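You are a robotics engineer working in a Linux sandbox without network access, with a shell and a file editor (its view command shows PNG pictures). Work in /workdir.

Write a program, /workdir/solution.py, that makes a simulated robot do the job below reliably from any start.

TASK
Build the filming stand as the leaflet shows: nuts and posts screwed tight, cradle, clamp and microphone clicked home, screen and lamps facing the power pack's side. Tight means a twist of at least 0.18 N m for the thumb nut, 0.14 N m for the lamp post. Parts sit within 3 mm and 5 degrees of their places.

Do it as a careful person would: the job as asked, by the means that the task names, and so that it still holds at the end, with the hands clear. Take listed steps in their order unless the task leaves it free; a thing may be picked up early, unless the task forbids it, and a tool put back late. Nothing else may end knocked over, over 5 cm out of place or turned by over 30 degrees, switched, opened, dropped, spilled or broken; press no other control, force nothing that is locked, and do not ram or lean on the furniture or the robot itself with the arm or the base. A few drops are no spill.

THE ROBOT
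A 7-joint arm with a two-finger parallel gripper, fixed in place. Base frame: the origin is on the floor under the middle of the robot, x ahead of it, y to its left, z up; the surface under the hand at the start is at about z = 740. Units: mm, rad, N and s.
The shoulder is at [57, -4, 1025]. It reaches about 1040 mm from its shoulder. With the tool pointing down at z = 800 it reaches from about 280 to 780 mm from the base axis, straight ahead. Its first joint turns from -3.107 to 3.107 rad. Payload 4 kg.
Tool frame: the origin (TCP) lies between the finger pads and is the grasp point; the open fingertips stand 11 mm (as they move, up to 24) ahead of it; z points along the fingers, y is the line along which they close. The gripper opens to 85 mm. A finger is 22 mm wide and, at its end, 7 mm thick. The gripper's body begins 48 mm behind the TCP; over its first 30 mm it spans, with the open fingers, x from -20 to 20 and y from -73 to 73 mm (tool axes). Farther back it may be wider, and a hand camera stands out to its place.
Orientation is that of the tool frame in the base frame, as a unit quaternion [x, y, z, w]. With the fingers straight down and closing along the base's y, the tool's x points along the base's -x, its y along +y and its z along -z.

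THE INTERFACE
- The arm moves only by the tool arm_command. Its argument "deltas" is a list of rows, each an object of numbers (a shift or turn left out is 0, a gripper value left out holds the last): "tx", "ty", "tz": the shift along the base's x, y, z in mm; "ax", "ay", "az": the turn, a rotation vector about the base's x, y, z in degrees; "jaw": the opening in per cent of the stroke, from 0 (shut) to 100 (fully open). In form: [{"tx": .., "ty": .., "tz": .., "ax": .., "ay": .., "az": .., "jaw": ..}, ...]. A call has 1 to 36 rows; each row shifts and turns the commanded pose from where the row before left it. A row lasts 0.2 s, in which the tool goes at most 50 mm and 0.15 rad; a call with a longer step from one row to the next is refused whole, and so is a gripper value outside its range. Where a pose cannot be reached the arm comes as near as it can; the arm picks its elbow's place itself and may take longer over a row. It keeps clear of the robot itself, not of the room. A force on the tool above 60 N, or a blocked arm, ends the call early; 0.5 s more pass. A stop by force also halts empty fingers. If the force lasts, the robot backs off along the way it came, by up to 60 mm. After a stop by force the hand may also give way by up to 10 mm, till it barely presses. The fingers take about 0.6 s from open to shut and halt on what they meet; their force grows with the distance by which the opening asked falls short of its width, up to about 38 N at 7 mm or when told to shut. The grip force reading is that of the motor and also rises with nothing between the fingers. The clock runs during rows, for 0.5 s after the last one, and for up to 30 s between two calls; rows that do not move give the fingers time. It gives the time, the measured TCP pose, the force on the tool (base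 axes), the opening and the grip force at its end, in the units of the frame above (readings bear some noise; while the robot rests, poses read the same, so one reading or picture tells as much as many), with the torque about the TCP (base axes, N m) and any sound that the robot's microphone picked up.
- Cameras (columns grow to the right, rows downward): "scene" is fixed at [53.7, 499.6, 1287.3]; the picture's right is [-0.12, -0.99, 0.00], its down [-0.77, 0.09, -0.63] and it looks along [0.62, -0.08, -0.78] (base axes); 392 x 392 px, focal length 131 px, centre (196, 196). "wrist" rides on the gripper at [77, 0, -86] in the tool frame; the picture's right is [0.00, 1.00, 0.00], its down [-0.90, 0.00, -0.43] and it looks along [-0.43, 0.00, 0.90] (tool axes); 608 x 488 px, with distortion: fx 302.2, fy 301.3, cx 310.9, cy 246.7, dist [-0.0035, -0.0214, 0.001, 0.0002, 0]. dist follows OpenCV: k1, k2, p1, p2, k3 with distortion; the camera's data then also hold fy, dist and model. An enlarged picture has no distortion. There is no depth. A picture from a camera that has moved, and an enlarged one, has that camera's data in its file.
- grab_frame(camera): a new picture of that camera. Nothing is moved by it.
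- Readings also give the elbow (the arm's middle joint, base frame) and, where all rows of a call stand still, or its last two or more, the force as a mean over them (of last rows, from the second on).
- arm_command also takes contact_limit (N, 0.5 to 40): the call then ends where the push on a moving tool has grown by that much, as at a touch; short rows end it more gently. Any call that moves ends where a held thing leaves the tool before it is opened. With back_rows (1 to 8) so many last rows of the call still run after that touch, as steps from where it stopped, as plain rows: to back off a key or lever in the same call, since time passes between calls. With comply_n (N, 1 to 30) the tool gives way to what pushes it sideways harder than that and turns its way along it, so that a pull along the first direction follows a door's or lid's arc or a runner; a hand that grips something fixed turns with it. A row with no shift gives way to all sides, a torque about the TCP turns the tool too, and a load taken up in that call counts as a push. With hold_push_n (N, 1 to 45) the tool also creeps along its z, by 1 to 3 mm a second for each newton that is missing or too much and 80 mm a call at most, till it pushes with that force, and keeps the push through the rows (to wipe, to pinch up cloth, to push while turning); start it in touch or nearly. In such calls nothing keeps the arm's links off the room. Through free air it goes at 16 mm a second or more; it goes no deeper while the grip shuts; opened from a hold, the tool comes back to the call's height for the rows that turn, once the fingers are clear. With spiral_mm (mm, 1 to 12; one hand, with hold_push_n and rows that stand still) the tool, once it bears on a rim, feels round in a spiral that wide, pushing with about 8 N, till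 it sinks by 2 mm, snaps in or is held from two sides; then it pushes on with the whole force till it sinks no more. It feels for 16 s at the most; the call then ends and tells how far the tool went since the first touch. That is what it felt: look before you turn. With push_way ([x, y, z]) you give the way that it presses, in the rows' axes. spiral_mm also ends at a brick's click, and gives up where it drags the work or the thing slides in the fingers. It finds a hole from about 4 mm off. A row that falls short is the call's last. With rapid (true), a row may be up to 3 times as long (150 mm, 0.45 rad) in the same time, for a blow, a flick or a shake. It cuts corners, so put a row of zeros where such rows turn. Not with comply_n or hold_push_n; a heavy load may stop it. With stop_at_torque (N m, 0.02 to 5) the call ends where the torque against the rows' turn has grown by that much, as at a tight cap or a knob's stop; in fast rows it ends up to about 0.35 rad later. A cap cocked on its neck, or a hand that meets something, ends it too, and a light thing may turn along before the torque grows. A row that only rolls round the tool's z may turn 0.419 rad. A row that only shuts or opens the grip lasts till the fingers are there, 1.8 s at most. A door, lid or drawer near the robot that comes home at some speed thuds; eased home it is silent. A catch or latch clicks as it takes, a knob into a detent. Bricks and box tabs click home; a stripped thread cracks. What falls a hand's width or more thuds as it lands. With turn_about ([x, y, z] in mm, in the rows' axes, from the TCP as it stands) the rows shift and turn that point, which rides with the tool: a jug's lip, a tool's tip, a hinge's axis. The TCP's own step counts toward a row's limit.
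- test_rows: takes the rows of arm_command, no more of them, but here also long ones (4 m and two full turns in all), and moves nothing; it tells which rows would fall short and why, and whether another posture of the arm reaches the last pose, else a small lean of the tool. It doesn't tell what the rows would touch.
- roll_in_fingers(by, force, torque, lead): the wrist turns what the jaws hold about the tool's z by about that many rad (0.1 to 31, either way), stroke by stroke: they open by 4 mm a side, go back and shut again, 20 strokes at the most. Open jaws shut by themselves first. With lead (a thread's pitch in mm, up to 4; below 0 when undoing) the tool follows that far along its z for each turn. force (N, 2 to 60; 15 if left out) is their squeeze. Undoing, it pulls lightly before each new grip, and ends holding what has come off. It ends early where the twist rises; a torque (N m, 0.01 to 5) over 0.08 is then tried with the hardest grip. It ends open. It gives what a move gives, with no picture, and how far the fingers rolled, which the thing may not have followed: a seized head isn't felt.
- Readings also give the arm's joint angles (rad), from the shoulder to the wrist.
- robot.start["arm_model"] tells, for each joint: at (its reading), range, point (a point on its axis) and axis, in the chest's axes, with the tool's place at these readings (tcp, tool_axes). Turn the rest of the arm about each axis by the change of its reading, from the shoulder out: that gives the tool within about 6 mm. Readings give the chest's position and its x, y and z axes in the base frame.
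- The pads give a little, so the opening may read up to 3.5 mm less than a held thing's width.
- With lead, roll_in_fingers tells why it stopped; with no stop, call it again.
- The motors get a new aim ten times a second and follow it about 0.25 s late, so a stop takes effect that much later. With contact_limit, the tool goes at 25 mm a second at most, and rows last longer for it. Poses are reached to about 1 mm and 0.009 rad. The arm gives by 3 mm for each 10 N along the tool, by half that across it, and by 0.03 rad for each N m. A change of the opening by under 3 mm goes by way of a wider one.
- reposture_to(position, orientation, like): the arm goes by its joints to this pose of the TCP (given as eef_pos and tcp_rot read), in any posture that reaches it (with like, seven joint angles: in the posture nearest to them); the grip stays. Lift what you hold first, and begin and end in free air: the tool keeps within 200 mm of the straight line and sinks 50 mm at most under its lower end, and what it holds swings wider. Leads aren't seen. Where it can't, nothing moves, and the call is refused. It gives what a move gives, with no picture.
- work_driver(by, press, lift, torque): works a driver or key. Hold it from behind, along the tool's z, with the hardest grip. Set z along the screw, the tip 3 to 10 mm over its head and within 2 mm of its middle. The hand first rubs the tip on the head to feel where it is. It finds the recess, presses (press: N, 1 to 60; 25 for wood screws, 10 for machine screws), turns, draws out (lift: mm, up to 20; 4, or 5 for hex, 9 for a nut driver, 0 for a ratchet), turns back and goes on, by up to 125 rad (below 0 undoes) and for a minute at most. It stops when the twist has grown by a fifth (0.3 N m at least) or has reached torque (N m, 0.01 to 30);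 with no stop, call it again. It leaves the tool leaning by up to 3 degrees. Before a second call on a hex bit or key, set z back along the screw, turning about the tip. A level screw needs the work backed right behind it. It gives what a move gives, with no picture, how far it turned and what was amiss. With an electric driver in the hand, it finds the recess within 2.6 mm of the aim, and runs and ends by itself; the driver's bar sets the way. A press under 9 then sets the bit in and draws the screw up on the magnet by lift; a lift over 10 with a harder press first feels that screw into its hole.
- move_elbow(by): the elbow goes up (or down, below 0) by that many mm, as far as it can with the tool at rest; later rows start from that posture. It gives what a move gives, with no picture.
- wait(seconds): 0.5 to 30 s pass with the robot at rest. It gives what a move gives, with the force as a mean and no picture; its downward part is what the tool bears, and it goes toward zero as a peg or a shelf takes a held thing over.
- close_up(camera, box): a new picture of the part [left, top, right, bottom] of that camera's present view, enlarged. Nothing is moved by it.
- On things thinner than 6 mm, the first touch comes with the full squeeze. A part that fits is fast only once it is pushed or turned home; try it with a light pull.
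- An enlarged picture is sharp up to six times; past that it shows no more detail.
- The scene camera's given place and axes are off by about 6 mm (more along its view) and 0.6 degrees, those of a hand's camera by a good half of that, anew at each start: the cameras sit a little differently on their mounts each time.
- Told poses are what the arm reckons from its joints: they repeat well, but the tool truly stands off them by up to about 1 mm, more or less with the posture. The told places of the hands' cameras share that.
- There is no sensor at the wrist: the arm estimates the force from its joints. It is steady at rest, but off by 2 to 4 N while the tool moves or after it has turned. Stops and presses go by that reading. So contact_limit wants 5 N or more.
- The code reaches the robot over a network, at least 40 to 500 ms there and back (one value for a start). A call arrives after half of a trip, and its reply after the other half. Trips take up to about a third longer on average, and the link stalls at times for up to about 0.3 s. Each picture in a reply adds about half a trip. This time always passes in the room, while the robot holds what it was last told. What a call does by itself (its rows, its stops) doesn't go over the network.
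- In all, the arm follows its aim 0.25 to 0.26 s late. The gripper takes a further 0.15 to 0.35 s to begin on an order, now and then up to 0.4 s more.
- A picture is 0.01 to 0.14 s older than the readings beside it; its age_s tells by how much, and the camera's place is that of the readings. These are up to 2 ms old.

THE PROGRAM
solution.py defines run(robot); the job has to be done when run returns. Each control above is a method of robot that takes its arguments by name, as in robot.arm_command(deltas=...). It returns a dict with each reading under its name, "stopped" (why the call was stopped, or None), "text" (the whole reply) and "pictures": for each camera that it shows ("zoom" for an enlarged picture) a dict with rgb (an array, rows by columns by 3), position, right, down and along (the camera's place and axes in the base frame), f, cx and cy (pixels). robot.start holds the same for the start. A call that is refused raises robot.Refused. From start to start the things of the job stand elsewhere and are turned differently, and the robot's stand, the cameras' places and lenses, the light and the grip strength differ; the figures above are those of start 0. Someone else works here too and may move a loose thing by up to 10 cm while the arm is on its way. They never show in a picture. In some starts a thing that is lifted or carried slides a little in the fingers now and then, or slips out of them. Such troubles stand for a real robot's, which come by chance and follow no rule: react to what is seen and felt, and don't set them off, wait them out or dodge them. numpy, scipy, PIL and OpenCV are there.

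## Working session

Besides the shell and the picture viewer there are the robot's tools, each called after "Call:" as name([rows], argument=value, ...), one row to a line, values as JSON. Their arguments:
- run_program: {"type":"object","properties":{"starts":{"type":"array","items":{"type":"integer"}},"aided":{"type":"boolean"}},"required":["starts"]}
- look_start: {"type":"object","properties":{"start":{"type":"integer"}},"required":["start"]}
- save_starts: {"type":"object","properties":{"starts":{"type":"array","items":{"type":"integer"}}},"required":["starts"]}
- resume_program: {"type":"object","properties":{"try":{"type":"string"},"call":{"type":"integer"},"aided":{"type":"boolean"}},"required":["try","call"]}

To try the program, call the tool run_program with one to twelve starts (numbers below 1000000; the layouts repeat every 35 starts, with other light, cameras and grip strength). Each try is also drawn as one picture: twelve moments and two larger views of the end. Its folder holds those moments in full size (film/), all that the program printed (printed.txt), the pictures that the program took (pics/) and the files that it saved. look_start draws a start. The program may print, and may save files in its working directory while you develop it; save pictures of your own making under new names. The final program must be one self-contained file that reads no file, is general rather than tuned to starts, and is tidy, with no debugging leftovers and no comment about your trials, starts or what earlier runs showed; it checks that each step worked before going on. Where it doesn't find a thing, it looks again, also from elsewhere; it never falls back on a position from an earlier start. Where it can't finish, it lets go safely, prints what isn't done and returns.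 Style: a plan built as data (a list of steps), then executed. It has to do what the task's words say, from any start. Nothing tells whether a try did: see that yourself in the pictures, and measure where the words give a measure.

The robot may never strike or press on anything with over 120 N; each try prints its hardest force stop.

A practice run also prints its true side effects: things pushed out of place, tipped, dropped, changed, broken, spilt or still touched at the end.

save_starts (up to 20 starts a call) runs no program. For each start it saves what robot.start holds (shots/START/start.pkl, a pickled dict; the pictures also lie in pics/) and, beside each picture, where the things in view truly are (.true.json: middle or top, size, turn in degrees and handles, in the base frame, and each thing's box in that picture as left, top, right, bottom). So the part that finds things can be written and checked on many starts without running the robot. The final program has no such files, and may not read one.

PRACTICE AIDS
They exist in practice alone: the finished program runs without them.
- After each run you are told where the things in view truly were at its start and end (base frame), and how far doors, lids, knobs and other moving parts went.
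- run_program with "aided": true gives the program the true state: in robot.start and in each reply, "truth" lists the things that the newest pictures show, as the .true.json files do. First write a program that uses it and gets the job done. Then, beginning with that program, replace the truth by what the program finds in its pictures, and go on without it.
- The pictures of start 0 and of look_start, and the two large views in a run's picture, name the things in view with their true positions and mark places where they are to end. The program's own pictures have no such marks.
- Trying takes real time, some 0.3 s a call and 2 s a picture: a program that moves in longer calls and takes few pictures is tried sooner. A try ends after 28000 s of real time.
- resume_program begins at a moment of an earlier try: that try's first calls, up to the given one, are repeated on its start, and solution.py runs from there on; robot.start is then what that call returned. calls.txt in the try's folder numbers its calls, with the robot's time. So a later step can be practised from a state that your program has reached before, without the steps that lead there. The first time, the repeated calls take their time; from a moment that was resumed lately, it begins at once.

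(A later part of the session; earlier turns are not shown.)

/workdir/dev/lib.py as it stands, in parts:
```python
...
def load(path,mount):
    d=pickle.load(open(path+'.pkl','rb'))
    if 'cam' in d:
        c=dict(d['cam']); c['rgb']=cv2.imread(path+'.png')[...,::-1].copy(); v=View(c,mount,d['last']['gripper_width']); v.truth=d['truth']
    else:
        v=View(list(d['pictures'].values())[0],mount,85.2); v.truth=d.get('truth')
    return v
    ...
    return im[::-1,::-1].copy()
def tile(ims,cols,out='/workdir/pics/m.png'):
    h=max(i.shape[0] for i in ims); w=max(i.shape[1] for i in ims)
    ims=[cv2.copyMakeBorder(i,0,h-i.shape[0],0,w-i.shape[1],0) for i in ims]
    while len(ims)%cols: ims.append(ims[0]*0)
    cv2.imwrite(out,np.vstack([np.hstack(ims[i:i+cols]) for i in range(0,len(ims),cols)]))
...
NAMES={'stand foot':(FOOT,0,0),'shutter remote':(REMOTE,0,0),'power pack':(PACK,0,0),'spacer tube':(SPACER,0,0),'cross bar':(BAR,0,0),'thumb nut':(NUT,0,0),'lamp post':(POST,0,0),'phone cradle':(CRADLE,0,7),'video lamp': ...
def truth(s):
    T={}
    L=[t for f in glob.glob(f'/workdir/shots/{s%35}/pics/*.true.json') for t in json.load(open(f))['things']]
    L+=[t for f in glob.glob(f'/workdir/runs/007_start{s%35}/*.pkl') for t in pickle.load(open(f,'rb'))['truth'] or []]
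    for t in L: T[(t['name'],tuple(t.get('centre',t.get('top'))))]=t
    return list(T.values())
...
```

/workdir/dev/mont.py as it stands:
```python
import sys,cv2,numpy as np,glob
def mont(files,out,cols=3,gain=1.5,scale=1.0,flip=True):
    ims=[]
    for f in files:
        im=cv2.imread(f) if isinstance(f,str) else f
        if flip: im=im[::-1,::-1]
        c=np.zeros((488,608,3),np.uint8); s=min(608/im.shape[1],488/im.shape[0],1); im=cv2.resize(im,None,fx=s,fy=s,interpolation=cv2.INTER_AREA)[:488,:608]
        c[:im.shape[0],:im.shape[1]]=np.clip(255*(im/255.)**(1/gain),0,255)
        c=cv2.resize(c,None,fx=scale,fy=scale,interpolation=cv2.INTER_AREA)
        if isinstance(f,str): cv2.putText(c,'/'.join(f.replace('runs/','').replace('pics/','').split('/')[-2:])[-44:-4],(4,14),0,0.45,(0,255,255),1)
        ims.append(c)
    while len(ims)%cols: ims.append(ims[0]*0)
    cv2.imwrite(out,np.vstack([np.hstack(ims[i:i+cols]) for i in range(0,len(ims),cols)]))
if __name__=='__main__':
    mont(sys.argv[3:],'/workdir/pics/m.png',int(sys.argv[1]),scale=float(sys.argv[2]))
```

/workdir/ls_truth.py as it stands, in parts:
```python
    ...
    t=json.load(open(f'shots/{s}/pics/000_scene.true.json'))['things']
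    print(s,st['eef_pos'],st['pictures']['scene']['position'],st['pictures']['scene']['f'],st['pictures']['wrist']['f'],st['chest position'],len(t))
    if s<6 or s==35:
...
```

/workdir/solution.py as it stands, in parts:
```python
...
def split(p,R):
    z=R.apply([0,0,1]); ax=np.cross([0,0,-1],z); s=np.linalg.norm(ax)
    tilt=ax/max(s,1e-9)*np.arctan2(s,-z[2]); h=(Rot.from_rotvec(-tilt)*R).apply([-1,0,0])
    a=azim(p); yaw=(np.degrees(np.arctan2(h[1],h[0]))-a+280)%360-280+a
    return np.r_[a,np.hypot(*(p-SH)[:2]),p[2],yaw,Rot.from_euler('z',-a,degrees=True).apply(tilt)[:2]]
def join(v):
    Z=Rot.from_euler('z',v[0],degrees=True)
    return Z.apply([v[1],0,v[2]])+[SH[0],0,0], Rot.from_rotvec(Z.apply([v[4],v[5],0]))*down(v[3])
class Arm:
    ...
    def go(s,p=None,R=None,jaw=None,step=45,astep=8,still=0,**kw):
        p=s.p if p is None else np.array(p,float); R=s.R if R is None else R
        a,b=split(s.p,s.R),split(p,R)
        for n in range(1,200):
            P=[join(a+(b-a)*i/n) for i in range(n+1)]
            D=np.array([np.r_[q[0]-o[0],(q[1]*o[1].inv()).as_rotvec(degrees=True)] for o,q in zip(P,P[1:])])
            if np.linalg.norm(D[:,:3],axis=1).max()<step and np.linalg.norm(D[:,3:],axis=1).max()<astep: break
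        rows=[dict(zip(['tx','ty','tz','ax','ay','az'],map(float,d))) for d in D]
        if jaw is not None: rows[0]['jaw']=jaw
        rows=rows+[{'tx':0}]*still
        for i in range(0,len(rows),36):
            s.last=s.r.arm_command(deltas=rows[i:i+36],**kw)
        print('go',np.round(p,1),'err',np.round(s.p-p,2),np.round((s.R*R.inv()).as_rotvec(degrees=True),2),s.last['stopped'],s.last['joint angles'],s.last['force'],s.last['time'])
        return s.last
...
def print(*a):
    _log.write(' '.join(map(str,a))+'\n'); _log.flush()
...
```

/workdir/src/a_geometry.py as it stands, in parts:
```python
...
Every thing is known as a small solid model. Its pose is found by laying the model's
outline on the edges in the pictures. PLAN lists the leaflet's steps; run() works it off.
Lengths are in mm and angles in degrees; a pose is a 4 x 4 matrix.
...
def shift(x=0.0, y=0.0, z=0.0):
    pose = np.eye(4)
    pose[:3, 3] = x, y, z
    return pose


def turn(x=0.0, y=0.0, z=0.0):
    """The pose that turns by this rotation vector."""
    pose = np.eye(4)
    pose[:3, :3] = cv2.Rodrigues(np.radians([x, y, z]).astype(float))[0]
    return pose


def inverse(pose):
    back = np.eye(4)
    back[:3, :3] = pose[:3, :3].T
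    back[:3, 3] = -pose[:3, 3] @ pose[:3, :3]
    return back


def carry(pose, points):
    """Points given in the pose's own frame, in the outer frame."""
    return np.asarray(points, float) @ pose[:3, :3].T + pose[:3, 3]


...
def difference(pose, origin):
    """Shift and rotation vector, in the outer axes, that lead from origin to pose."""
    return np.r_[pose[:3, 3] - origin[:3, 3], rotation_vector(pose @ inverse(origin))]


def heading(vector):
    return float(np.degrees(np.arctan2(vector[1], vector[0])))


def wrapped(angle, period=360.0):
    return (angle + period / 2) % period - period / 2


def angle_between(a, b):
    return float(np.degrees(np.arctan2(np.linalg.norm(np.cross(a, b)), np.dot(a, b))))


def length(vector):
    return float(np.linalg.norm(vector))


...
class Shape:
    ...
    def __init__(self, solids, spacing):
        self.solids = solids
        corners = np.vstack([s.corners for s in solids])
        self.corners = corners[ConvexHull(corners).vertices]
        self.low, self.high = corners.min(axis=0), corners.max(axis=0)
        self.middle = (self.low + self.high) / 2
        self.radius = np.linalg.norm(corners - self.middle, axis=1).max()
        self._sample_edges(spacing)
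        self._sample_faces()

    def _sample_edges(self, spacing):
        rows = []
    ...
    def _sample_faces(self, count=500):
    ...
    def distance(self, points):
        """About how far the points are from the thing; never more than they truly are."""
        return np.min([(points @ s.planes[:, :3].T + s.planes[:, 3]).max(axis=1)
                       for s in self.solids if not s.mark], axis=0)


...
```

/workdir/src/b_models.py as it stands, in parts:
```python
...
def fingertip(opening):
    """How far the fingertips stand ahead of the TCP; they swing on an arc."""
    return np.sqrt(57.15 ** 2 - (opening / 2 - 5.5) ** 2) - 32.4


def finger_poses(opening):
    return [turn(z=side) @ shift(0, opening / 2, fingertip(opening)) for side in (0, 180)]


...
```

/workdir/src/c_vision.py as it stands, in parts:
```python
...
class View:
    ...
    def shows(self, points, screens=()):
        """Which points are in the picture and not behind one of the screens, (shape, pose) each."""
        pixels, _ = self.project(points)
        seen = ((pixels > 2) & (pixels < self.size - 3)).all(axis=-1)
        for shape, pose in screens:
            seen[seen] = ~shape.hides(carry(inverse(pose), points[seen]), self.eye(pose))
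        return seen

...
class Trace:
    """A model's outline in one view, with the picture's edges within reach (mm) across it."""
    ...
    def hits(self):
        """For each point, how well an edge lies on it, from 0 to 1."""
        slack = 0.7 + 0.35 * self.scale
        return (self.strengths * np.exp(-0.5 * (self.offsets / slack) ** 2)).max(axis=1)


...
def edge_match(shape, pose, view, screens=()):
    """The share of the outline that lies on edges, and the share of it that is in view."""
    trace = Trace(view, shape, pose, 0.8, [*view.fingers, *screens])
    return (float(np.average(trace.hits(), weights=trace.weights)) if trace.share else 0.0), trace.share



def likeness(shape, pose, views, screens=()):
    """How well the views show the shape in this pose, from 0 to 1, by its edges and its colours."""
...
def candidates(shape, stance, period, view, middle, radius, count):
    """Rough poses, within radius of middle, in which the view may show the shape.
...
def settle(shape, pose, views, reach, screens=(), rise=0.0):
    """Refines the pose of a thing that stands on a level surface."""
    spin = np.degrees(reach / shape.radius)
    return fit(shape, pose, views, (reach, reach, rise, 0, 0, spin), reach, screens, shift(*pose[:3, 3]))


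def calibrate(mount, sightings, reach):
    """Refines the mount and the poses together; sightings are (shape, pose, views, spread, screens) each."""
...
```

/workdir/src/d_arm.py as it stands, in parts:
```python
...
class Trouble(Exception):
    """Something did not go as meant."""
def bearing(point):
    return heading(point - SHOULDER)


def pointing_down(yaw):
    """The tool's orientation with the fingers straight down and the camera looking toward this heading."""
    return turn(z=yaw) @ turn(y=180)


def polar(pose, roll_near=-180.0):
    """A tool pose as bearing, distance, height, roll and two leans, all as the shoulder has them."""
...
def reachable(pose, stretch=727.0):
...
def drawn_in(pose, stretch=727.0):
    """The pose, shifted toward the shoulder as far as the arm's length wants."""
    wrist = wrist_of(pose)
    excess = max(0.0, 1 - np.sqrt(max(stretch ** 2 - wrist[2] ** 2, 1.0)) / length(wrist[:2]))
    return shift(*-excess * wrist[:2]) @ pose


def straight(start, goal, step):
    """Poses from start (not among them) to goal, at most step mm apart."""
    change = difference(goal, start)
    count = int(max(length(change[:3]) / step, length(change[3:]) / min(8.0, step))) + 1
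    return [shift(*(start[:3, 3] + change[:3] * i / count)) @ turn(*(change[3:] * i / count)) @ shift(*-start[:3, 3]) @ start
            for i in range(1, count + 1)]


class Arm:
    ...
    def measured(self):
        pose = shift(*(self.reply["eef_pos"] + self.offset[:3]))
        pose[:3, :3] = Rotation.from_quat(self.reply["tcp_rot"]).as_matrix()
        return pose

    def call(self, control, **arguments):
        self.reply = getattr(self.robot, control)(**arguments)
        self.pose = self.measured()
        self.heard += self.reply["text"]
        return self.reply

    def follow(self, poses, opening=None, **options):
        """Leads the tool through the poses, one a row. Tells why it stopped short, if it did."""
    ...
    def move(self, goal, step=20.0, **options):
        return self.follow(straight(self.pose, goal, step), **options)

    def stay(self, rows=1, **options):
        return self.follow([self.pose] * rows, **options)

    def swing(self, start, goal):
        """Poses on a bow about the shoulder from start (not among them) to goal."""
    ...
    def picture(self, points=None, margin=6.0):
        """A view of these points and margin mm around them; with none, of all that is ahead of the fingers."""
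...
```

```bash
cd /workdir && cat > src/e_scene.py <<'E'


# ---------------------------------------------------------------- what is known of the table

@dataclass(eq=False)
class Thing:
    kind: Kind
    pose: np.ndarray
    holder: "Thing" = None
    fitted: bool = False

    @property
    def body(self):
        return self.kind.shape, self.pose

    @property
    def middle(self):
        return carry(self.pose, self.kind.shape.middle)

    @property
    def corners(self):
        return carry(self.pose, self.kind.shape.corners)


def gap(bodies, others, enough=25.0):
    """The least distance between two sets of bodies, (shape, pose) each; enough, if it is more."""
    for shape, pose in bodies:
        for other, other_pose in others:
            between = inverse(pose) @ other_pose
            if length(carry(between, other.middle) - shape.middle) - shape.radius - other.radius < enough:
                for one, points in ((shape, carry(between, other.skin)), (other, carry(inverse(between), shape.skin))):
                    near = points[np.maximum(one.low - points, points - one.high).max(axis=1) < enough]
                    enough = min(enough, one.distance(near).min(initial=enough))
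    return enough


def lowest(bodies):
    return min(carry(pose, shape.corners)[:, 2].min() for shape, pose in bodies)


def hand(pose, *openings):
    return [(PALM, pose)] + [(FINGER, pose @ finger) for opening in openings for finger in finger_poses(opening)]


class Scene:
    def __init__(self):
        self.level = 740.0
        self.things = []

    def named(self, name):
        return [thing for thing in self.things if thing.kind.name == name]

    def bodies(self, *apart):
        return [thing.body for thing in self.things if thing not in apart]

    def screens(self, body, views, *apart):
        """The bodies that may stand between this one and the camera."""
        shape, pose = body
        sights = np.vstack([np.linspace(carry(pose, shape.middle), view.pose[:3, 3], 20) for view in views])
        return [(other, at) for other, at in self.bodies(*apart)
                if other.distance(carry(inverse(at), sights)).min() < shape.radius + 5]

    def sightings(self, shape, stance, period, views, middle, radius):
        """Poses, with their scores, in which the views show the shape within radius of middle."""
        found = []
        for view in views:
            for pose in candidates(shape, stance, period, view, middle, radius, 3):
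                pose = settle(shape, pose, [view], max(3.0, shape.radius / 14))
                known = any(length(pose[:3, 3] - other[:3, 3]) < 2 and (period < 360 or pose[:3, 0] @ other[:3, 0] > 0)
                            for _, other in found)
                if not known and likeness(shape, pose, [view]) > 0.3:
                    showing = [v for v in views if v is view or v.shows(carry(pose, [shape.middle]))[0]]
                    pose = settle(shape, pose, showing, 2.0)
                    found.append((likeness(shape, pose, showing), pose))
        return found

    def scan(self, names, views, middle, radius):
        """Looks for those of the named groups that are missing, and notes what it finds."""
        def missing(group):
            return any(len(self.named(name)) < KINDS[name].count for name, _ in group.members[:1])

        found = [(score, pose, group) for group in map(GROUPS.get, names) if missing(group)
                 for score, pose in self.sightings(group.shape, shift(z=self.level), group.period, views, middle, radius)]
        for score, pose, group in sorted(found, key=lambda item: -item[0]):
            body = group.shape, pose
            if (score > 0.45 and missing(group) and gap([body], self.bodies(), 0) > -2
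                    and likeness(*body, views, self.screens(body, views)) > 0.48):
                log("   found", group.members[0][0], round(score, 2), brief(pose))  #dev
                things = [Thing(KINDS[name], pose @ at) for name, at in group.unseen + group.members]
                for thing in things[1:]:
                    thing.holder = things[0]
                self.things += things
        for block in self.named("cradle block"):
            if "cradle block" in names and not self.named("cradle"):
                self.scan_block(block, views)

    def scan_block(self, block, views):
        """The cradle sits in its block's holes or stands on its pegs on top of it."""
        found = [item for rise in (0, -CRADLE.low[2]) for item in self.sightings(
            CRADLE, shift(z=self.level + block.kind.shape.high[2] + rise), 180, views, block.middle, 70)]
        score, pose = max(found, key=lambda item: item[0], default=(0, None))
        log("   found cradle", [(round(s, 2), brief(p)) for s, p in found])  #dev
        if score > 0.4:
            self.things.append(Thing(KINDS["cradle"], pose, block))
E
cat > src/f_builder.py <<'E'


# ---------------------------------------------------------------- the work

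@dataclass
class Step:
    """A part goes onto the thing named base, with its origin at seat in that thing's frame.

    depth: how far it slides in from the first touch.
    """
    name: str
    kind: str
    base: str
    seat: tuple
    depth: float
    click: bool = False
    twist: float = 0.0


@dataclass
class Grasp:
    """hold is the tool's pose in the part's frame; spin is the part's turn against its seat."""
    grip: Grip
    hold: np.ndarray
    opening: float
    spin: float


def twins(kind):
    """The turns about its z after which a part is the same again."""
    return np.arange(0, 360, kind.period or 15)


def pointing_at(point, distance, roll):
    """A tool pose that points at the point from this far, as upright as the arm's reach allows."""
    for lean in sorted(range(-55, 31, 5), key=abs):
        pose = shift(*point) @ turn(z=bearing(point)) @ turn(y=lean) @ pointing_down(roll) @ shift(z=-distance)
        if reachable(pose, 715):
            return pose
    return None


class Builder:
    def __init__(self, robot):
        self.arm = Arm(robot)
        self.scene = Scene()
        self.built = {}
        self.held = None
        self.in_hand = None

    # ------------------------------------------------------------ getting about

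    def load(self, pose):
        """The bodies that ride with the tool at this pose."""
        return hand(pose, self.arm.opening) + ([(self.held.kind.shape, pose @ self.in_hand)] if self.held else [])

    def travel(self, goal, opening=None):
        """Goes up, across and down to the goal, high enough to clear all that is known."""
        arm, others = self.arm, self.scene.bodies(self.held)
        for height in range(75, 400, 25):
            start, end = (drawn_in(shift(z=max(0.0, self.scene.level + height - lowest(self.load(pose)))) @ pose)
                          for pose in (arm.pose, goal))
            across = arm.swing(start, end)
            if all(gap(self.load(pose), others, 14) >= 14 for pose in [start, *across]):
                break
        else:
            raise Trouble("there is no free way")
        path = straight(arm.pose, start, 25) + across + straight(end, goal, 25)
        stopped = arm.follow(path)
        log("  travel", brief(goal), "height", height, "rows", len(path), arm.reply["joint angles"], stopped)  #dev
        if stopped:
            raise Trouble(f"the arm stopped on its way ({stopped})")
        if opening is not None and abs(opening - arm.opening) > 1:
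            arm.stay(opening=opening)

    def look_at(self, point, distance, roll=None):
        """A wide view of the point from above."""
        now = polar(self.arm.pose)[3] if roll is None else roll
        for roll in sorted(range(-330, -29, 15), key=lambda r: abs(r - now)):
            for farther in (0, 40, 80):
                pose = pointing_at(point, distance + farther, roll)
                if pose is not None and gap(hand(pose, FULL_OPENING), self.scene.bodies(self.held)) >= 25:
                    self.travel(pose, None if self.held else FULL_OPENING)
                    return self.arm.picture()
        raise Trouble("a place is out of sight")

    # ------------------------------------------------------------ looking

    def find_foot(self):
        here = bearing(self.arm.pose[:3, 3])
        for out, around in [(out, a) for out in (520, 680, 360) for a in sorted(range(-90, 91, 45), key=lambda a: abs(a - here))]:
            point = carry(shift(*SHOULDER[:2]) @ turn(z=around), [out, 0, self.scene.level])
            self.scene.scan(["foot"], [self.look_at(point, 320, -45)], point, 260)
            for foot in self.scene.named("foot"):
                if self.calibrate_on(foot):
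                    self.built["foot"] = foot
                    foot.fitted = True
                    return
                self.scene.things.remove(foot)
        raise Trouble("the foot is nowhere to be seen")

    def calibrate_on(self, foot):
        """Learns how the camera sits, from the finger pads and from the foot seen all round."""
        views, sightings = [], []
        for roll in (-90, -180, -270):
            views.append(self.look_at(foot.pose[:3, 3], 190, roll))
            if roll != -180:
                pads = [self.arm.pose @ finger for finger in finger_poses(self.arm.opening)]
                view = self.arm.picture(np.vstack([carry(pad, PAD.corners) for pad in pads]))
                links = [(LINKS, pose) for _, pose in view.fingers]
                sightings += [(PAD, pose, [view], (0.1, 0.1, 0.2, 0, 0, 0), links) for _, pose in view.fingers]
        for reach in (8, 2):
            foot.pose = calibrate(self.arm.mount, [(FOOT, foot.pose, views, (8, 8, 3, 0, 0, 3), ())] + sightings, reach)[0]
        match = np.mean([edge_match(*foot.body, view)[0] for view in views])
        log("mount", difference(self.arm.mount.pose, np.eye(4)), "foot", brief(foot.pose), match)  #dev
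        if match < 0.5:
            self.arm.mount.pose = np.eye(4)
            return False
        self.scene.level = foot.pose[2, 3]
        return True

    def survey(self):
        foot = self.built["foot"]
        spots = [(x, -110) for x in (-360, -120, 120, 360)] + [(x, 150) for x in (360, 120, -120, -360)]
        views = [self.look_at(carry(foot.pose, [x, y, 0]), 300, -330) for x, y in spots]
        self.scene.scan(GROUPS, views, foot.middle, 620)

    def measure(self, thing, view, reach=3.0, rise=0.0):
        """Corrects a standing thing's pose by the view; tells how well it matches there."""
        screens = self.scene.screens(thing.body, [view], thing)
        pose = settle(*thing.body, [view], reach, screens, rise)
        match, share = edge_match(thing.kind.shape, pose, view, screens)
        log("   measure", thing.kind.name, difference(pose, thing.pose), round(match, 2), round(share, 2), snap(view, (thing.kind.shape, pose), screens))  #dev
        thing.pose = pose
        return match

    def find(self, kind):
        for part in self.scene.named(kind.name):
            if not part.fitted:
                view = self.look_at(part.middle, 170)
                if part.holder:
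                    self.measure(part.holder, view)
                if self.measure(part, view) > 0.45:
                    return part
        raise Trouble(f"no {kind.name} is to be seen")

    # ------------------------------------------------------------ taking hold

    def choose_grasp(self, part, seat, leans):
        """The best grasp that is free both where the part is and at the seat, or None."""
        scene = self.scene
        others = scene.bodies(part, part.holder)
        holder = [part.holder.body] if part.holder else []
        options = []
        for rank, grip in enumerate(part.kind.grips):
            for way in grip.headings:
                closing = (part.pose @ turn(z=way))[:3, 0]
                if abs(closing[2]) > 0.14:
                    continue
                upright = shift(*carry(part.pose, grip.point)) @ pointing_down(heading(closing) - 90)
                for lean in leans:
                    pose = upright @ turn(y=lean) @ shift(z=grip.depth - fingertip(grip.width))
                    if reachable(pose) and reachable(shift(z=25) @ pose, 730):
                        options.append((10 * rank + abs(lean) + abs(polar(pose)[3] + 180) / 60, grip, pose))
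        best, least = None, np.inf
        for cost, grip, pose in sorted(options, key=lambda option: option[0]):
            if cost >= least:
                break
            shut = hand(pose, grip.width)
            if lowest(shut) < scene.level + 1 or gap(shut, holder, 1) < 0.3:
                continue
            room, spare = max((gap(hand(pose, grip.width + spare), others, 12) + spare / 10, spare) for spare in (10, 20))
            room -= spare / 10
            if room < 2:
                continue
            cost += 2 * (12 - room) + (20 - spare) / 2
            hold = inverse(part.pose) @ pose
            ends = [(seat @ turn(z=spin) @ hold, spin) for spin in twins(part.kind)]
            for end, spin in sorted(ends, key=lambda item: abs(polar(item[0])[3] + 170)):
                if cost < least and reachable(end) and gap(hand(end, grip.width, grip.width + 10), scene.bodies(part), 1) > 0.3:
                    best, least = Grasp(grip, hold, grip.width + spare, spin), cost
        log("  grasp cost", least, best and (best.grip.point, best.grip.depth, best.opening, polar(part.pose @ best.hold)))  #dev
        return best

    def pick(self, part, grasp):
        arm = self.arm
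        self.travel(part.pose @ grasp.hold @ shift(z=-42), grasp.opening)
        if self.measure(part, arm.picture(part.corners)) < 0.4:
            raise Trouble(f"the {part.kind.name} is no longer there")
        stopped = arm.move(part.pose @ grasp.hold, 4, contact_limit=10)
        log("  down", stopped, state(arm))  #dev
        self.measure(part, arm.picture(part.corners), 2)
        log("  miss", difference(inverse(part.pose) @ arm.pose, grasp.hold))  #dev
        arm.stay(3, opening=0)
        log("  shut", state(arm))  #dev
        if not grasp.grip.width - 4 < arm.opening < grasp.grip.width + 2:
            raise Trouble(f"the fingers missed the {part.kind.name}")
        self.measure(part, arm.picture(part.corners), 2)
        self.held, self.in_hand = part, inverse(arm.pose) @ part.pose
        log("  in hand", self.in_hand[:3, 3])  #dev
        arm.move(shift(z=25) @ arm.pose, 5)
        log("  lifted", state(arm))  #dev
        self.check_hold(arm.picture(carry(arm.pose @ self.in_hand, part.kind.shape.corners)))

    def check_hold(self, view):
        part = self.held
        part.pose = view.tool @ self.in_hand
        frame = view.tool @ shift(z=fingertip(self.arm.opening) - 8)
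        pose = fit(*part.body, [view], (0.5, 0.3, 0.5, 0.3, 2, 0.3), 2, frame=frame)
        log("   hold", difference(inverse(view.tool) @ pose, self.in_hand), edge_match(*part.body, view), edge_match(part.kind.shape, pose, view), snap(view, (part.kind.shape, pose)))  #dev
        part.pose, self.in_hand = pose, inverse(view.tool) @ pose

    # ------------------------------------------------------------ fitting

    def seat_of(self, step):
        base = self.built[step.base]
        guide = base if base.kind.period >= 180 else self.built["foot"]
        return shift(*carry(base.pose, step.seat)) @ turn(z=heading(guide.pose[:3, 0]))

    def over_seat(self, step, spin, height):
        return shift(z=height) @ self.seat_of(step) @ turn(z=spin) @ inverse(self.in_hand)

    def insert(self, step, grasp):
        arm, part, base = self.arm, self.held, self.built[step.base]

        def height():
            return (arm.measured() @ self.in_hand)[2, 3] - self.seat_of(step)[2, 3]

        def look():
            near = carry(self.seat_of(step), part.kind.shape.corners * [1, 1, 0])
            view = arm.picture(np.vstack([near, carry(arm.pose @ self.in_hand, part.kind.shape.corners)]), 16)
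            self.check_hold(view)
            self.measure(base, view, 2)

        self.travel(self.over_seat(step, grasp.spin, step.depth + 28))
        look()
        arm.move(self.over_seat(step, grasp.spin, step.depth + 4), 5)
        look()
        log("  aim miss", difference(arm.pose, self.over_seat(step, grasp.spin, step.depth + 4)))  #dev
        arm.heard = ""
        first = self.over_seat(step, grasp.spin, step.depth + 4)
        stopped = arm.follow([first] + straight(first, self.over_seat(step, grasp.spin, -3), 1.5), contact_limit=7)
        log("  in", stopped, "height", height(), state(arm))  #dev
        if step.twist:
            for _ in range(3):
                reply = arm.call("roll_in_fingers", by=20, force=20, torque=1.5 * step.twist, lead=2)
                log("  rolled", height(), state(arm))  #dev
                if reply["stopped"]:
                    break
        elif height() > 1.5 or step.click:
            stopped = arm.stay(8, hold_push_n=25 if step.click else 10, spiral_mm=3)
            log("  spiral", stopped, "height", height(), state(arm))  #dev
        if not step.twist:
            look()
            arm.stay(2, opening=grasp.grip.width + 10)
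        part.pose = self.seat_of(step) @ turn(z=wrapped(heading((inverse(self.seat_of(step)) @ arm.pose @ self.in_hand)[:3, 0]), part.kind.period or 1))
        part.fitted, part.holder, self.held = True, None, None
        self.built[step.name] = part
        arm.move(arm.pose @ shift(z=-45), 6)
        log("  left", state(arm))  #dev
        self.measure(part, arm.picture(part.corners, 15), 3, 3)

    def fit_part(self, step):
        log("STEP", step.name)  #dev
        part = self.find(KINDS[step.kind])
        grasp = self.choose_grasp(part, self.seat_of(step), [0] if step.twist else range(-45, 46, 5))
        if grasp is None:
            raise Trouble("no grasp")
        self.pick(part, grasp)
        self.insert(step, grasp)
E
cat > src/g_plan.py <<'E'


# ---------------------------------------------------------------- the leaflet's steps

SIDES = (("left", -1), ("right", 1))
PLAN = [
    Step("remote", "remote", "foot", (55, -36, 12), 6),
    Step("power pack", "power pack", "foot", (-30, -36, 12), 6),
    *[Step(f"{side} spacer", "spacer", "foot", (94 * sign, 28, 12), 59) for side, sign in SIDES],
    Step("cross bar", "cross bar", "foot", (0, 28, 47), 24),
    *[Step(f"{side} thumb nut", "thumb nut", "cross bar", (94 * sign, 0, 8), 16, twist=0.18) for side, sign in SIDES],
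    *[Step(f"{side} lamp post", "lamp post", "cross bar", (148 * sign, 0, 8), 9, twist=0.14) for side, sign in SIDES],
    Step("cradle", "cradle", "cross bar", (0, 0, 8), 7, click=True),
    *[Step(f"{side} lamp", "lamp", f"{side} lamp post", (0, 0, 44.6), 11) for side, _ in SIDES],
    *[Step(f"{side} filter", "filter", f"{side} lamp", (0, -15.3, 4), 44) for side, _ in SIDES],
    Step("phone", "phone", "cradle", (0, 0, 5), 40),
    Step("clamp", "clamp", "phone", (0, 0, 56.8), 8, click=True),
    Step("microphone", "microphone", "clamp", (0, 0, 15), 9, click=True),
    Step("windscreen", "windscreen", "microphone", (0, 0, 22), 18),
]


def run(robot):
    robot = Spy(robot)  #dev
    builder = Builder(robot)
    if not restore(builder):  #dev
        builder.find_foot()  #dedent
        builder.survey()  #dedent
    for step in PLAN:
        if step.name in builder.built: continue  #dev
        save(builder)  #dev
        try:
            builder.fit_part(step)
        except Trouble as trouble:
            print("Not done:", step.name, trouble)
            return
E
cat > dev/hooks.py <<'E'


# ---- development hooks
import pickle as _pk, base64 as _b64, time as _tm
np.set_printoptions(suppress=True, linewidth=250, precision=2)
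_LOG = open("log.txt", "w"); _N = [0, 0.0]; _T0 = _tm.time()
def log(*a):
    _LOG.write(f"[{_N[0]} {_N[1]:.0f}] " + " ".join(f"{x:.2f}" if isinstance(x, float) else str(np.array(x)) if isinstance(x, tuple) and all(isinstance(y, float) for y in x) else str(x) for x in a) + "\n"); _LOG.flush()
def brief(p): return np.r_[p[:3, 3], heading(p[:3, 0]), angle_between(p[:3, 2], [0, 0, 1])].round(1)
def state(arm):
    r = arm.reply
    extra = [l for l in r["text"].split("\n") if l.split(":")[0] not in ("time", "eef_pos", "tcp_rot", "force", "wrist_torque", "gripper_width", "finger_force", "joint angles", "elbow", "chest position", "chest axes")]
    return f"F{r['force']} T{r['wrist_torque']} w{r['gripper_width']} g{r['finger_force']} " + " | ".join(extra)
def snap(view, body, screens=()):
    im = np.clip(255 * (view.rgb[..., ::-1] / 255.) ** (1 / 1.5), 0, 255).astype(np.uint8).copy()
    t = Trace(view, *body, 1, [*view.fingers, *screens])
    if t.share:
        for p, h in zip(t.pixels, t.hits()): cv2.circle(im, tuple(np.round(p * 16).astype(int)), 16, (0, 255, 0) if h > .5 else (0, 0, 255), -1, cv2.LINE_AA, 4)
    view.n = getattr(view, "n", -1) + 1
    name = f"v{_N[0]}{'abcdefghijklmnopqrstuvwxyz'[view.n % 26]}"
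    _SNAPS[name] = (cv2.imencode(".jpg", im[::-1, ::-1])[1].tobytes(), body[1], view.mount.pose, view.fingers[0][1], [k for k, v in KINDS.items() if v.shape is body[0]], [([k for k, v in KINDS.items() if v.shape is s], p) for s, p in screens])
    _pk.dump((name, _SNAPS.pop(name)), _SF); _SF.flush()
    return name
_SNAPS = {}; _SF = open("snaps.pkl", "wb"); _ST = {}
class Spy:
    def __init__(s, r): s.r = r; s.start = r.start; s.Refused = r.Refused
    def __getattr__(s, n):
        def f(**k):
            _N[0] += 1
            rep = getattr(s.r, n)(**k); _N[1] = rep.get("time", _N[1])
            return rep
        return f
def save(b):
    T = b.scene.things
    _ST[_N[0]] = dict(mount=b.arm.mount.pose, offset=b.arm.offset, level=b.scene.level, lens={k: v for k, v in b.arm.lens.items() if k != "rgb"},
        things=[(t.kind.name, t.pose, T.index(t.holder) if t.holder in T else None, t.fitted) for t in T], built={k: T.index(v) for k, v in b.built.items()},
        reply={k: v for k, v in b.arm.reply.items() if k not in ("pictures", "truth")}, n=_N[0])
    _pk.dump(_ST, open("states.pkl", "wb")); log("SAVED", _N[0], "real", round(_tm.time() - _T0), "cpu", round(_tm.process_time()))
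_STATE = None
def restore(b):
    if not _STATE: return False
    d = _STATE; b.arm.mount.pose = d["mount"]; b.arm.offset = d["offset"]; b.scene.level = d["level"]; b.arm.pose = b.arm.measured()
    T = b.scene.things = [Thing(KINDS[n], p, None, f) for n, p, h, f in d["things"]]
    for t, x in zip(T, d["things"]): t.holder = None if x[2] is None else T[x[2]]
    b.built = {k: T[i] for k, i in d["built"].items()}; _N[0] = d["n"]
    return True
_Spy0 = Spy.__init__
def _spy_init(s, r):
    _Spy0(s, r)
    if _STATE: s.start = {**_STATE["reply"], "pictures": {"wrist": {**_STATE["lens"], "rgb": np.zeros((488, 608, 3), np.uint8)}}}
Spy.__init__ = _spy_init
E
cat > dev/build.py <<'E'
"""build.py final | dev [RUN CALL] [extra.py]"""
import glob,sys,pickle,base64,re
src=''.join(open(f).read() for f in sorted(glob.glob('/workdir/src/*.py')))
if sys.argv[1]=='final':
    out=[]
    for l in src.split('\n'):
        if l.endswith('#dev'): continue
        if l.endswith('#dedent'): l=l[4:-len('  #dedent')]
        out.append(l)
    src='\n'.join(out)
else:
    src+=open('/workdir/dev/hooks.py').read(); a=sys.argv[2:]
    extra=[x for x in a if x.endswith('.py')]; a=[x for x in a if x not in extra]
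    if a:
        st=pickle.load(open(f'/workdir/runs/{a[0]}/states.pkl','rb'))[int(a[1])]
        src+=f'_STATE=_pk.loads(_b64.b64decode({base64.b64encode(pickle.dumps(st))!r}))\n'
    for e in extra: src+=open(e).read()
compile(src,'s','exec'); open('/workdir/solution.py','w').write(src)
E
cat > dev/sn.py <<'E'
"""sn.py RUN COLS SCALE names..."""
import sys,pickle,cv2,numpy as np,glob
def snaps(run):
    f=open(f'/workdir/runs/{run}/snaps.pkl','rb'); S={}
    while True:
        try: k,v=pickle.load(f); S[k]=v
        except Exception: return S
if __name__=='__main__':
    run=sys.argv[1]; S=snaps(run); cols=int(sys.argv[2]); sc=float(sys.argv[3]); ims=[]
    for n in sys.argv[4:]:
        if 'start' in n: run=n; S=snaps(run); continue
        im=cv2.imdecode(np.frombuffer(S[n][0],np.uint8),1) if n in S else cv2.imread(glob.glob(f'/workdir/runs/{run}/pics/{int(n):03d}_*.png')[0])[::-1,::-1]
        im=cv2.resize(im,(int(608*sc),int(488*sc)),interpolation=cv2.INTER_AREA); cv2.putText(im,run[4:]+' '+n,(4,14),0,.45,(0,255,255)); ims.append(im)
    while len(ims)%cols: ims.append(ims[0]*0)
    cv2.imwrite('/workdir/pics/m.png',np.vstack([np.hstack(ims[i:i+cols]) for i in range(0,len(ims),cols)]))
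E
python3 - <<'E'
s=open('/workdir/src/a_geometry.py').read()
s=s.replace("        self._sample_faces()\n","        self._sample_faces()\n        self.skin = np.vstack([corners, self.points, self.spots])\n")
open('/workdir/src/a_geometry.py','w').write(s)
E
sed -i "s#\[a-d\]_#[a-f]_#" dev/lib.py
python3 dev/build.py dev; python3 - <<'E'
exec(open('/workdir/dev/lib.py').read())
print([(s,int(max(length(np.array(t['centre'][:2])-[60,0]) for t in truth(s) if t['name'] in NAMES))) for s in range(35)])
E
```

```text
[(0, 805), (1, 782), (2, 760), (3, 841), (4, 824), (5, 845), (6, 721), (7, 699), (8, 797), (9, 795), (10, 794), (11, 764), (12, 755), (13, 849), (14, 818), (15, 814), (16, 805), (17, 780), (18, 691), (19, 702), (20, 740), (21, 784), (22, 786), (23, 740), (24, 792), (25, 842), (26, 825), (27, 729), (28, 800), (29, 716), (30, 768), (31, 795), (32, 870), (33, 712), (34, 793)]
```

Call:
run_program(starts=[7,19,33])

```text
start 7: the program ran to its end; ended at 983 s after 413 calls; force stops 0; side effects: none; picture: runs/010_start7/film.png
truly, at the start (base frame, mm): cross bar middle [503.0, 419.0, 759.0], turned -45.0 degrees; spacer tube middle [90.0, 588.0, 757.0], turned 36.0 degrees; video lamp middle [301.0, 234.0, 764.0], turned -156.0 degrees; warm filter middle [653.0, 183.0, 775.0], turned -13.0 degrees; spacer tube middle [187.0, 334.0, 757.0], turned -90.0 degrees; video lamp middle [529.0, 132.0, 764.0], turned -11.0 degrees; warm filter middle [735.0, 165.0, 775.0], turned -13.0 degrees; filming phone middle [313.0, 652.0, 774.0], turned -50.0 degrees; foam windscreen middle [84.0, 383.0, 755.0], turned 55.0 degrees; power pack middle [603.0, 56.0, 752.0], turned 178.0 degrees; shutter remote middle [625.0, 397.0, 747.0],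 turned 152.0 degrees; thumb nut middle [94.0, 443.0, 747.0], turned 32.0 degrees; lamp post middle [267.0, 318.0, 768.0], turned 110.0 degrees; thumb nut middle [99.0, 515.0, 747.0], turned -47.0 degrees; lamp post middle [398.0, 105.0, 768.0], turned -6.0 degrees; phone cradle middle [243.0, 563.0, 771.0], turned -43.0 degrees
truly, at the end (base frame, mm): cross bar middle [431.0, 347.0, 797.0], turned 135.0 degrees; spacer tube middle [498.0, 280.0, 771.0], turned -27.0 degrees; video lamp middle [533.0, 240.0, 866.0], turned -44.0 degrees; warm filter middle [524.0, 232.0, 875.0], turned -44.0 degrees; spacer tube middle [364.0, 414.0, 771.0], turned -96.0 degrees; video lamp middle [324.0, 449.0, 866.0], turned -45.0 degrees; warm filter middle [316.0, 441.0, 875.0], turned 135.0 degrees; filming phone middle [431.0, 347.0, 831.0], turned 135.0 degrees; foam windscreen middle [436.0, 342.0, 912.0], turned 9.0 degrees; power pack middle [365.0, 322.0, 766.0], turned -45.0 degrees; shutter remote middle [425.0, 263.0, 761.0], turned 157.0 degrees; thumb nut middle [365.0, 413.0, 810.0], turned 171.0 degrees; lamp post middle [536.0, 243.0, 825.0], turned 78.0 degrees; thumb nut middle [498.0, 280.0, 812.0], turned 61.0 degrees; lamp post middle [326.0, 452.0, 825.0], turned 48.0 degrees; phone cradle middle [431.0, 347.0, 816.0], turned -45.0 degrees

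start 19: the program crashed; ended at 15 s after 5 calls; force stops 0; side effects: none; picture: runs/010_start19/film.png
truly, at the start (base frame, mm): cross bar middle [601.0, 29.0, 759.0], turned -95.0 degrees; spacer tube middle [377.0, 343.0, 757.0], turned -40.0 degrees; video lamp middle [308.0, -127.0, 764.0], turned 67.0 degrees; warm filter middle [608.0, -254.0, 775.0], turned -108.0 degrees; spacer tube middle [349.0, 83.0, 757.0], turned 116.0 degrees; video lamp middle [417.0, -192.0, 764.0], turned -67.0 degrees; warm filter middle [582.0, -334.0, 775.0], turned -108.0 degrees; filming phone middle [607.0, 360.0, 774.0], turned -94.0 degrees; foam windscreen middle [427.0, 385.0, 755.0], turned -65.0 degrees; power pack middle [319.0, -293.0, 752.0], turned 159.0 degrees; shutter remote middle [353.0, 31.0, 747.0], turned 90.0 degrees; thumb nut middle [527.0, 439.0, 747.0], turned 45.0 degrees; lamp post middle [445.0, -331.0, 768.0], turned -62.0 degrees; thumb nut middle [322.0, 354.0, 747.0], turned -176.0 degrees; lamp post middle [740.0, -176.0, 768.0], turned 116.0 degrees; phone cradle middle [524.0, 279.0, 771.0], turned -85.0 degrees
truly, at the end (base frame, mm): cross bar middle [601.0, 29.0, 759.0], turned -95.0 degrees; spacer tube middle [377.0, 343.0, 757.0], turned -40.0 degrees; video lamp middle [308.0, -127.0, 764.0], turned 67.0 degrees; warm filter middle [608.0, -254.0, 775.0], turned -108.0 degrees; spacer tube middle [349.0, 83.0, 757.0], turned 116.0 degrees; video lamp middle [417.0, -192.0, 764.0], turned -67.0 degrees; warm filter middle [582.0, -334.0, 775.0], turned -108.0 degrees; filming phone middle [607.0, 360.0, 774.0], turned -94.0 degrees; foam windscreen middle [427.0, 385.0, 755.0], turned -65.0 degrees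; power pack middle [319.0, -293.0, 752.0], turned 159.0 degrees; shutter remote middle [353.0, 31.0, 747.0], turned 90.0 degrees; thumb nut middle [527.0, 439.0, 747.0], turned 45.0 degrees; lamp post middle [445.0, -331.0, 768.0], turned -62.0 degrees; thumb nut middle [322.0, 354.0, 747.0], turned -176.0 degrees; lamp post middle [740.0, -176.0, 768.0], turned 116.0 degrees; phone cradle middle [524.0, 279.0, 771.0], turned -85.0 degrees
Traceback (most recent call last):
  File "solution.py", line 1168, in run
    builder.find_foot()  #dedent
    ~~~~~~~~~~~~~~~~~^^
  File "solution.py", line 964, in find_foot
    self.scene.scan(["foot"], [self.look_at(point, 320, -45)], point, 260)
                               ~~~~~~~~~~~~^^^^^^^^^^^^^^^^^
  File "solution.py", line 954, in look_at
    self.travel(pose, None if self.held else FULL_OPENING)
    ~~~~~~~~~~~^^^^^^^^^^^^^^^^^^^^^^^^^^^^^^^^^^^^^^^^^^^
  File "solution.py", line 943, in travel
    raise Trouble(f"the arm stopped on its way ({stopped})")
<run_path>.Trouble: the arm stopped on its way (it fell short)

start 33: the program crashed; ended at 55 s after 18 calls; force stops 1, the hardest at 60 N; side effects: none; picture: runs/010_start33/film.png
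truly, at the start (base frame, mm): cross bar middle [481.0, 481.0, 759.0], turned -58.0 degrees; spacer tube middle [165.0, 578.0, 757.0], turned 152.0 degrees; video lamp middle [403.0, 111.0, 764.0], turned 84.0 degrees; warm filter middle [673.0, 260.0, 775.0], turned -60.0 degrees; spacer tube middle [110.0, 417.0, 757.0], turned -89.0 degrees; video lamp middle [519.0, 189.0, 764.0], turned 163.0 degrees; warm filter middle [715.0, 187.0, 775.0], turned -60.0 degrees; filming phone middle [295.0, 673.0, 774.0], turned -36.0 degrees; foam windscreen middle [127.0, 690.0, 755.0], turned 48.0 degrees; power pack middle [234.0, 248.0, 752.0], turned -11.0 degrees; shutter remote middle [653.0, 123.0, 747.0], turned 180.0 degrees; thumb nut middle [103.0, 483.0, 747.0], turned 128.0 degrees; lamp post middle [294.0, 178.0, 768.0], turned -61.0 degrees; thumb nut middle [40.0, 532.0, 747.0], turned -119.0 degrees; lamp post middle [234.0, 485.0, 768.0], turned 88.0 degrees; phone cradle middle [243.0, 585.0, 771.0], turned -45.0 degrees
truly, at the end (base frame, mm): cross bar middle [481.0, 481.0, 759.0], turned -58.0 degrees; spacer tube middle [165.0, 578.0, 757.0], turned 152.0 degrees; video lamp middle [403.0, 111.0, 764.0], turned 84.0 degrees; warm filter middle [673.0, 260.0, 775.0], turned -60.0 degrees; video lamp middle [519.0, 189.0, 764.0], turned 163.0 degrees; warm filter middle [715.0, 187.0, 775.0], turned -60.0 degrees; filming phone middle [295.0, 673.0, 774.0], turned -36.0 degrees; foam windscreen middle [127.0, 690.0, 755.0], turned 48.0 degrees; power pack middle [234.0, 248.0, 752.0], turned -11.0 degrees; shutter remote middle [653.0, 123.0, 747.0], turned 180.0 degrees; thumb nut middle [103.0, 483.0, 747.0], turned 128.0 degrees; lamp post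 middle [294.0, 178.0, 768.0], turned -61.0 degrees; thumb nut middle [40.0, 532.0, 747.0], turned -119.0 degrees; phone cradle middle [243.0, 585.0, 771.0], turned -45.0 degrees; top clamp middle [279.0, 317.0, 751.0], turned -43.0 degrees; marker pen middle [471.0, -584.0, 859.0], turned -25.0 degrees
Traceback (most recent call last):
  File "solution.py", line 1168, in run
    builder.find_foot()  #dedent
    ~~~~~~~~~~~~~~~~~^^
  File "solution.py", line 964, in find_foot
    self.scene.scan(["foot"], [self.look_at(point, 320, -45)], point, 260)
                               ~~~~~~~~~~~~^^^^^^^^^^^^^^^^^
  File "solution.py", line 954, in look_at
    self.travel(pose, None if self.held else FULL_OPENING)
    ~~~~~~~~~~~^^^^^^^^^^^^^^^^^^^^^^^^^^^^^^^^^^^^^^^^^^^
  File "solution.py", line 943, in travel
    raise Trouble(f"the arm stopped on its way ({stopped})")
<run_path>.Trouble: the arm stopped on its way (stopped in row 13: the force on the tool passed its limit at 60 N (the readings are from after the stop); the commanded pose is now the measured one)
```

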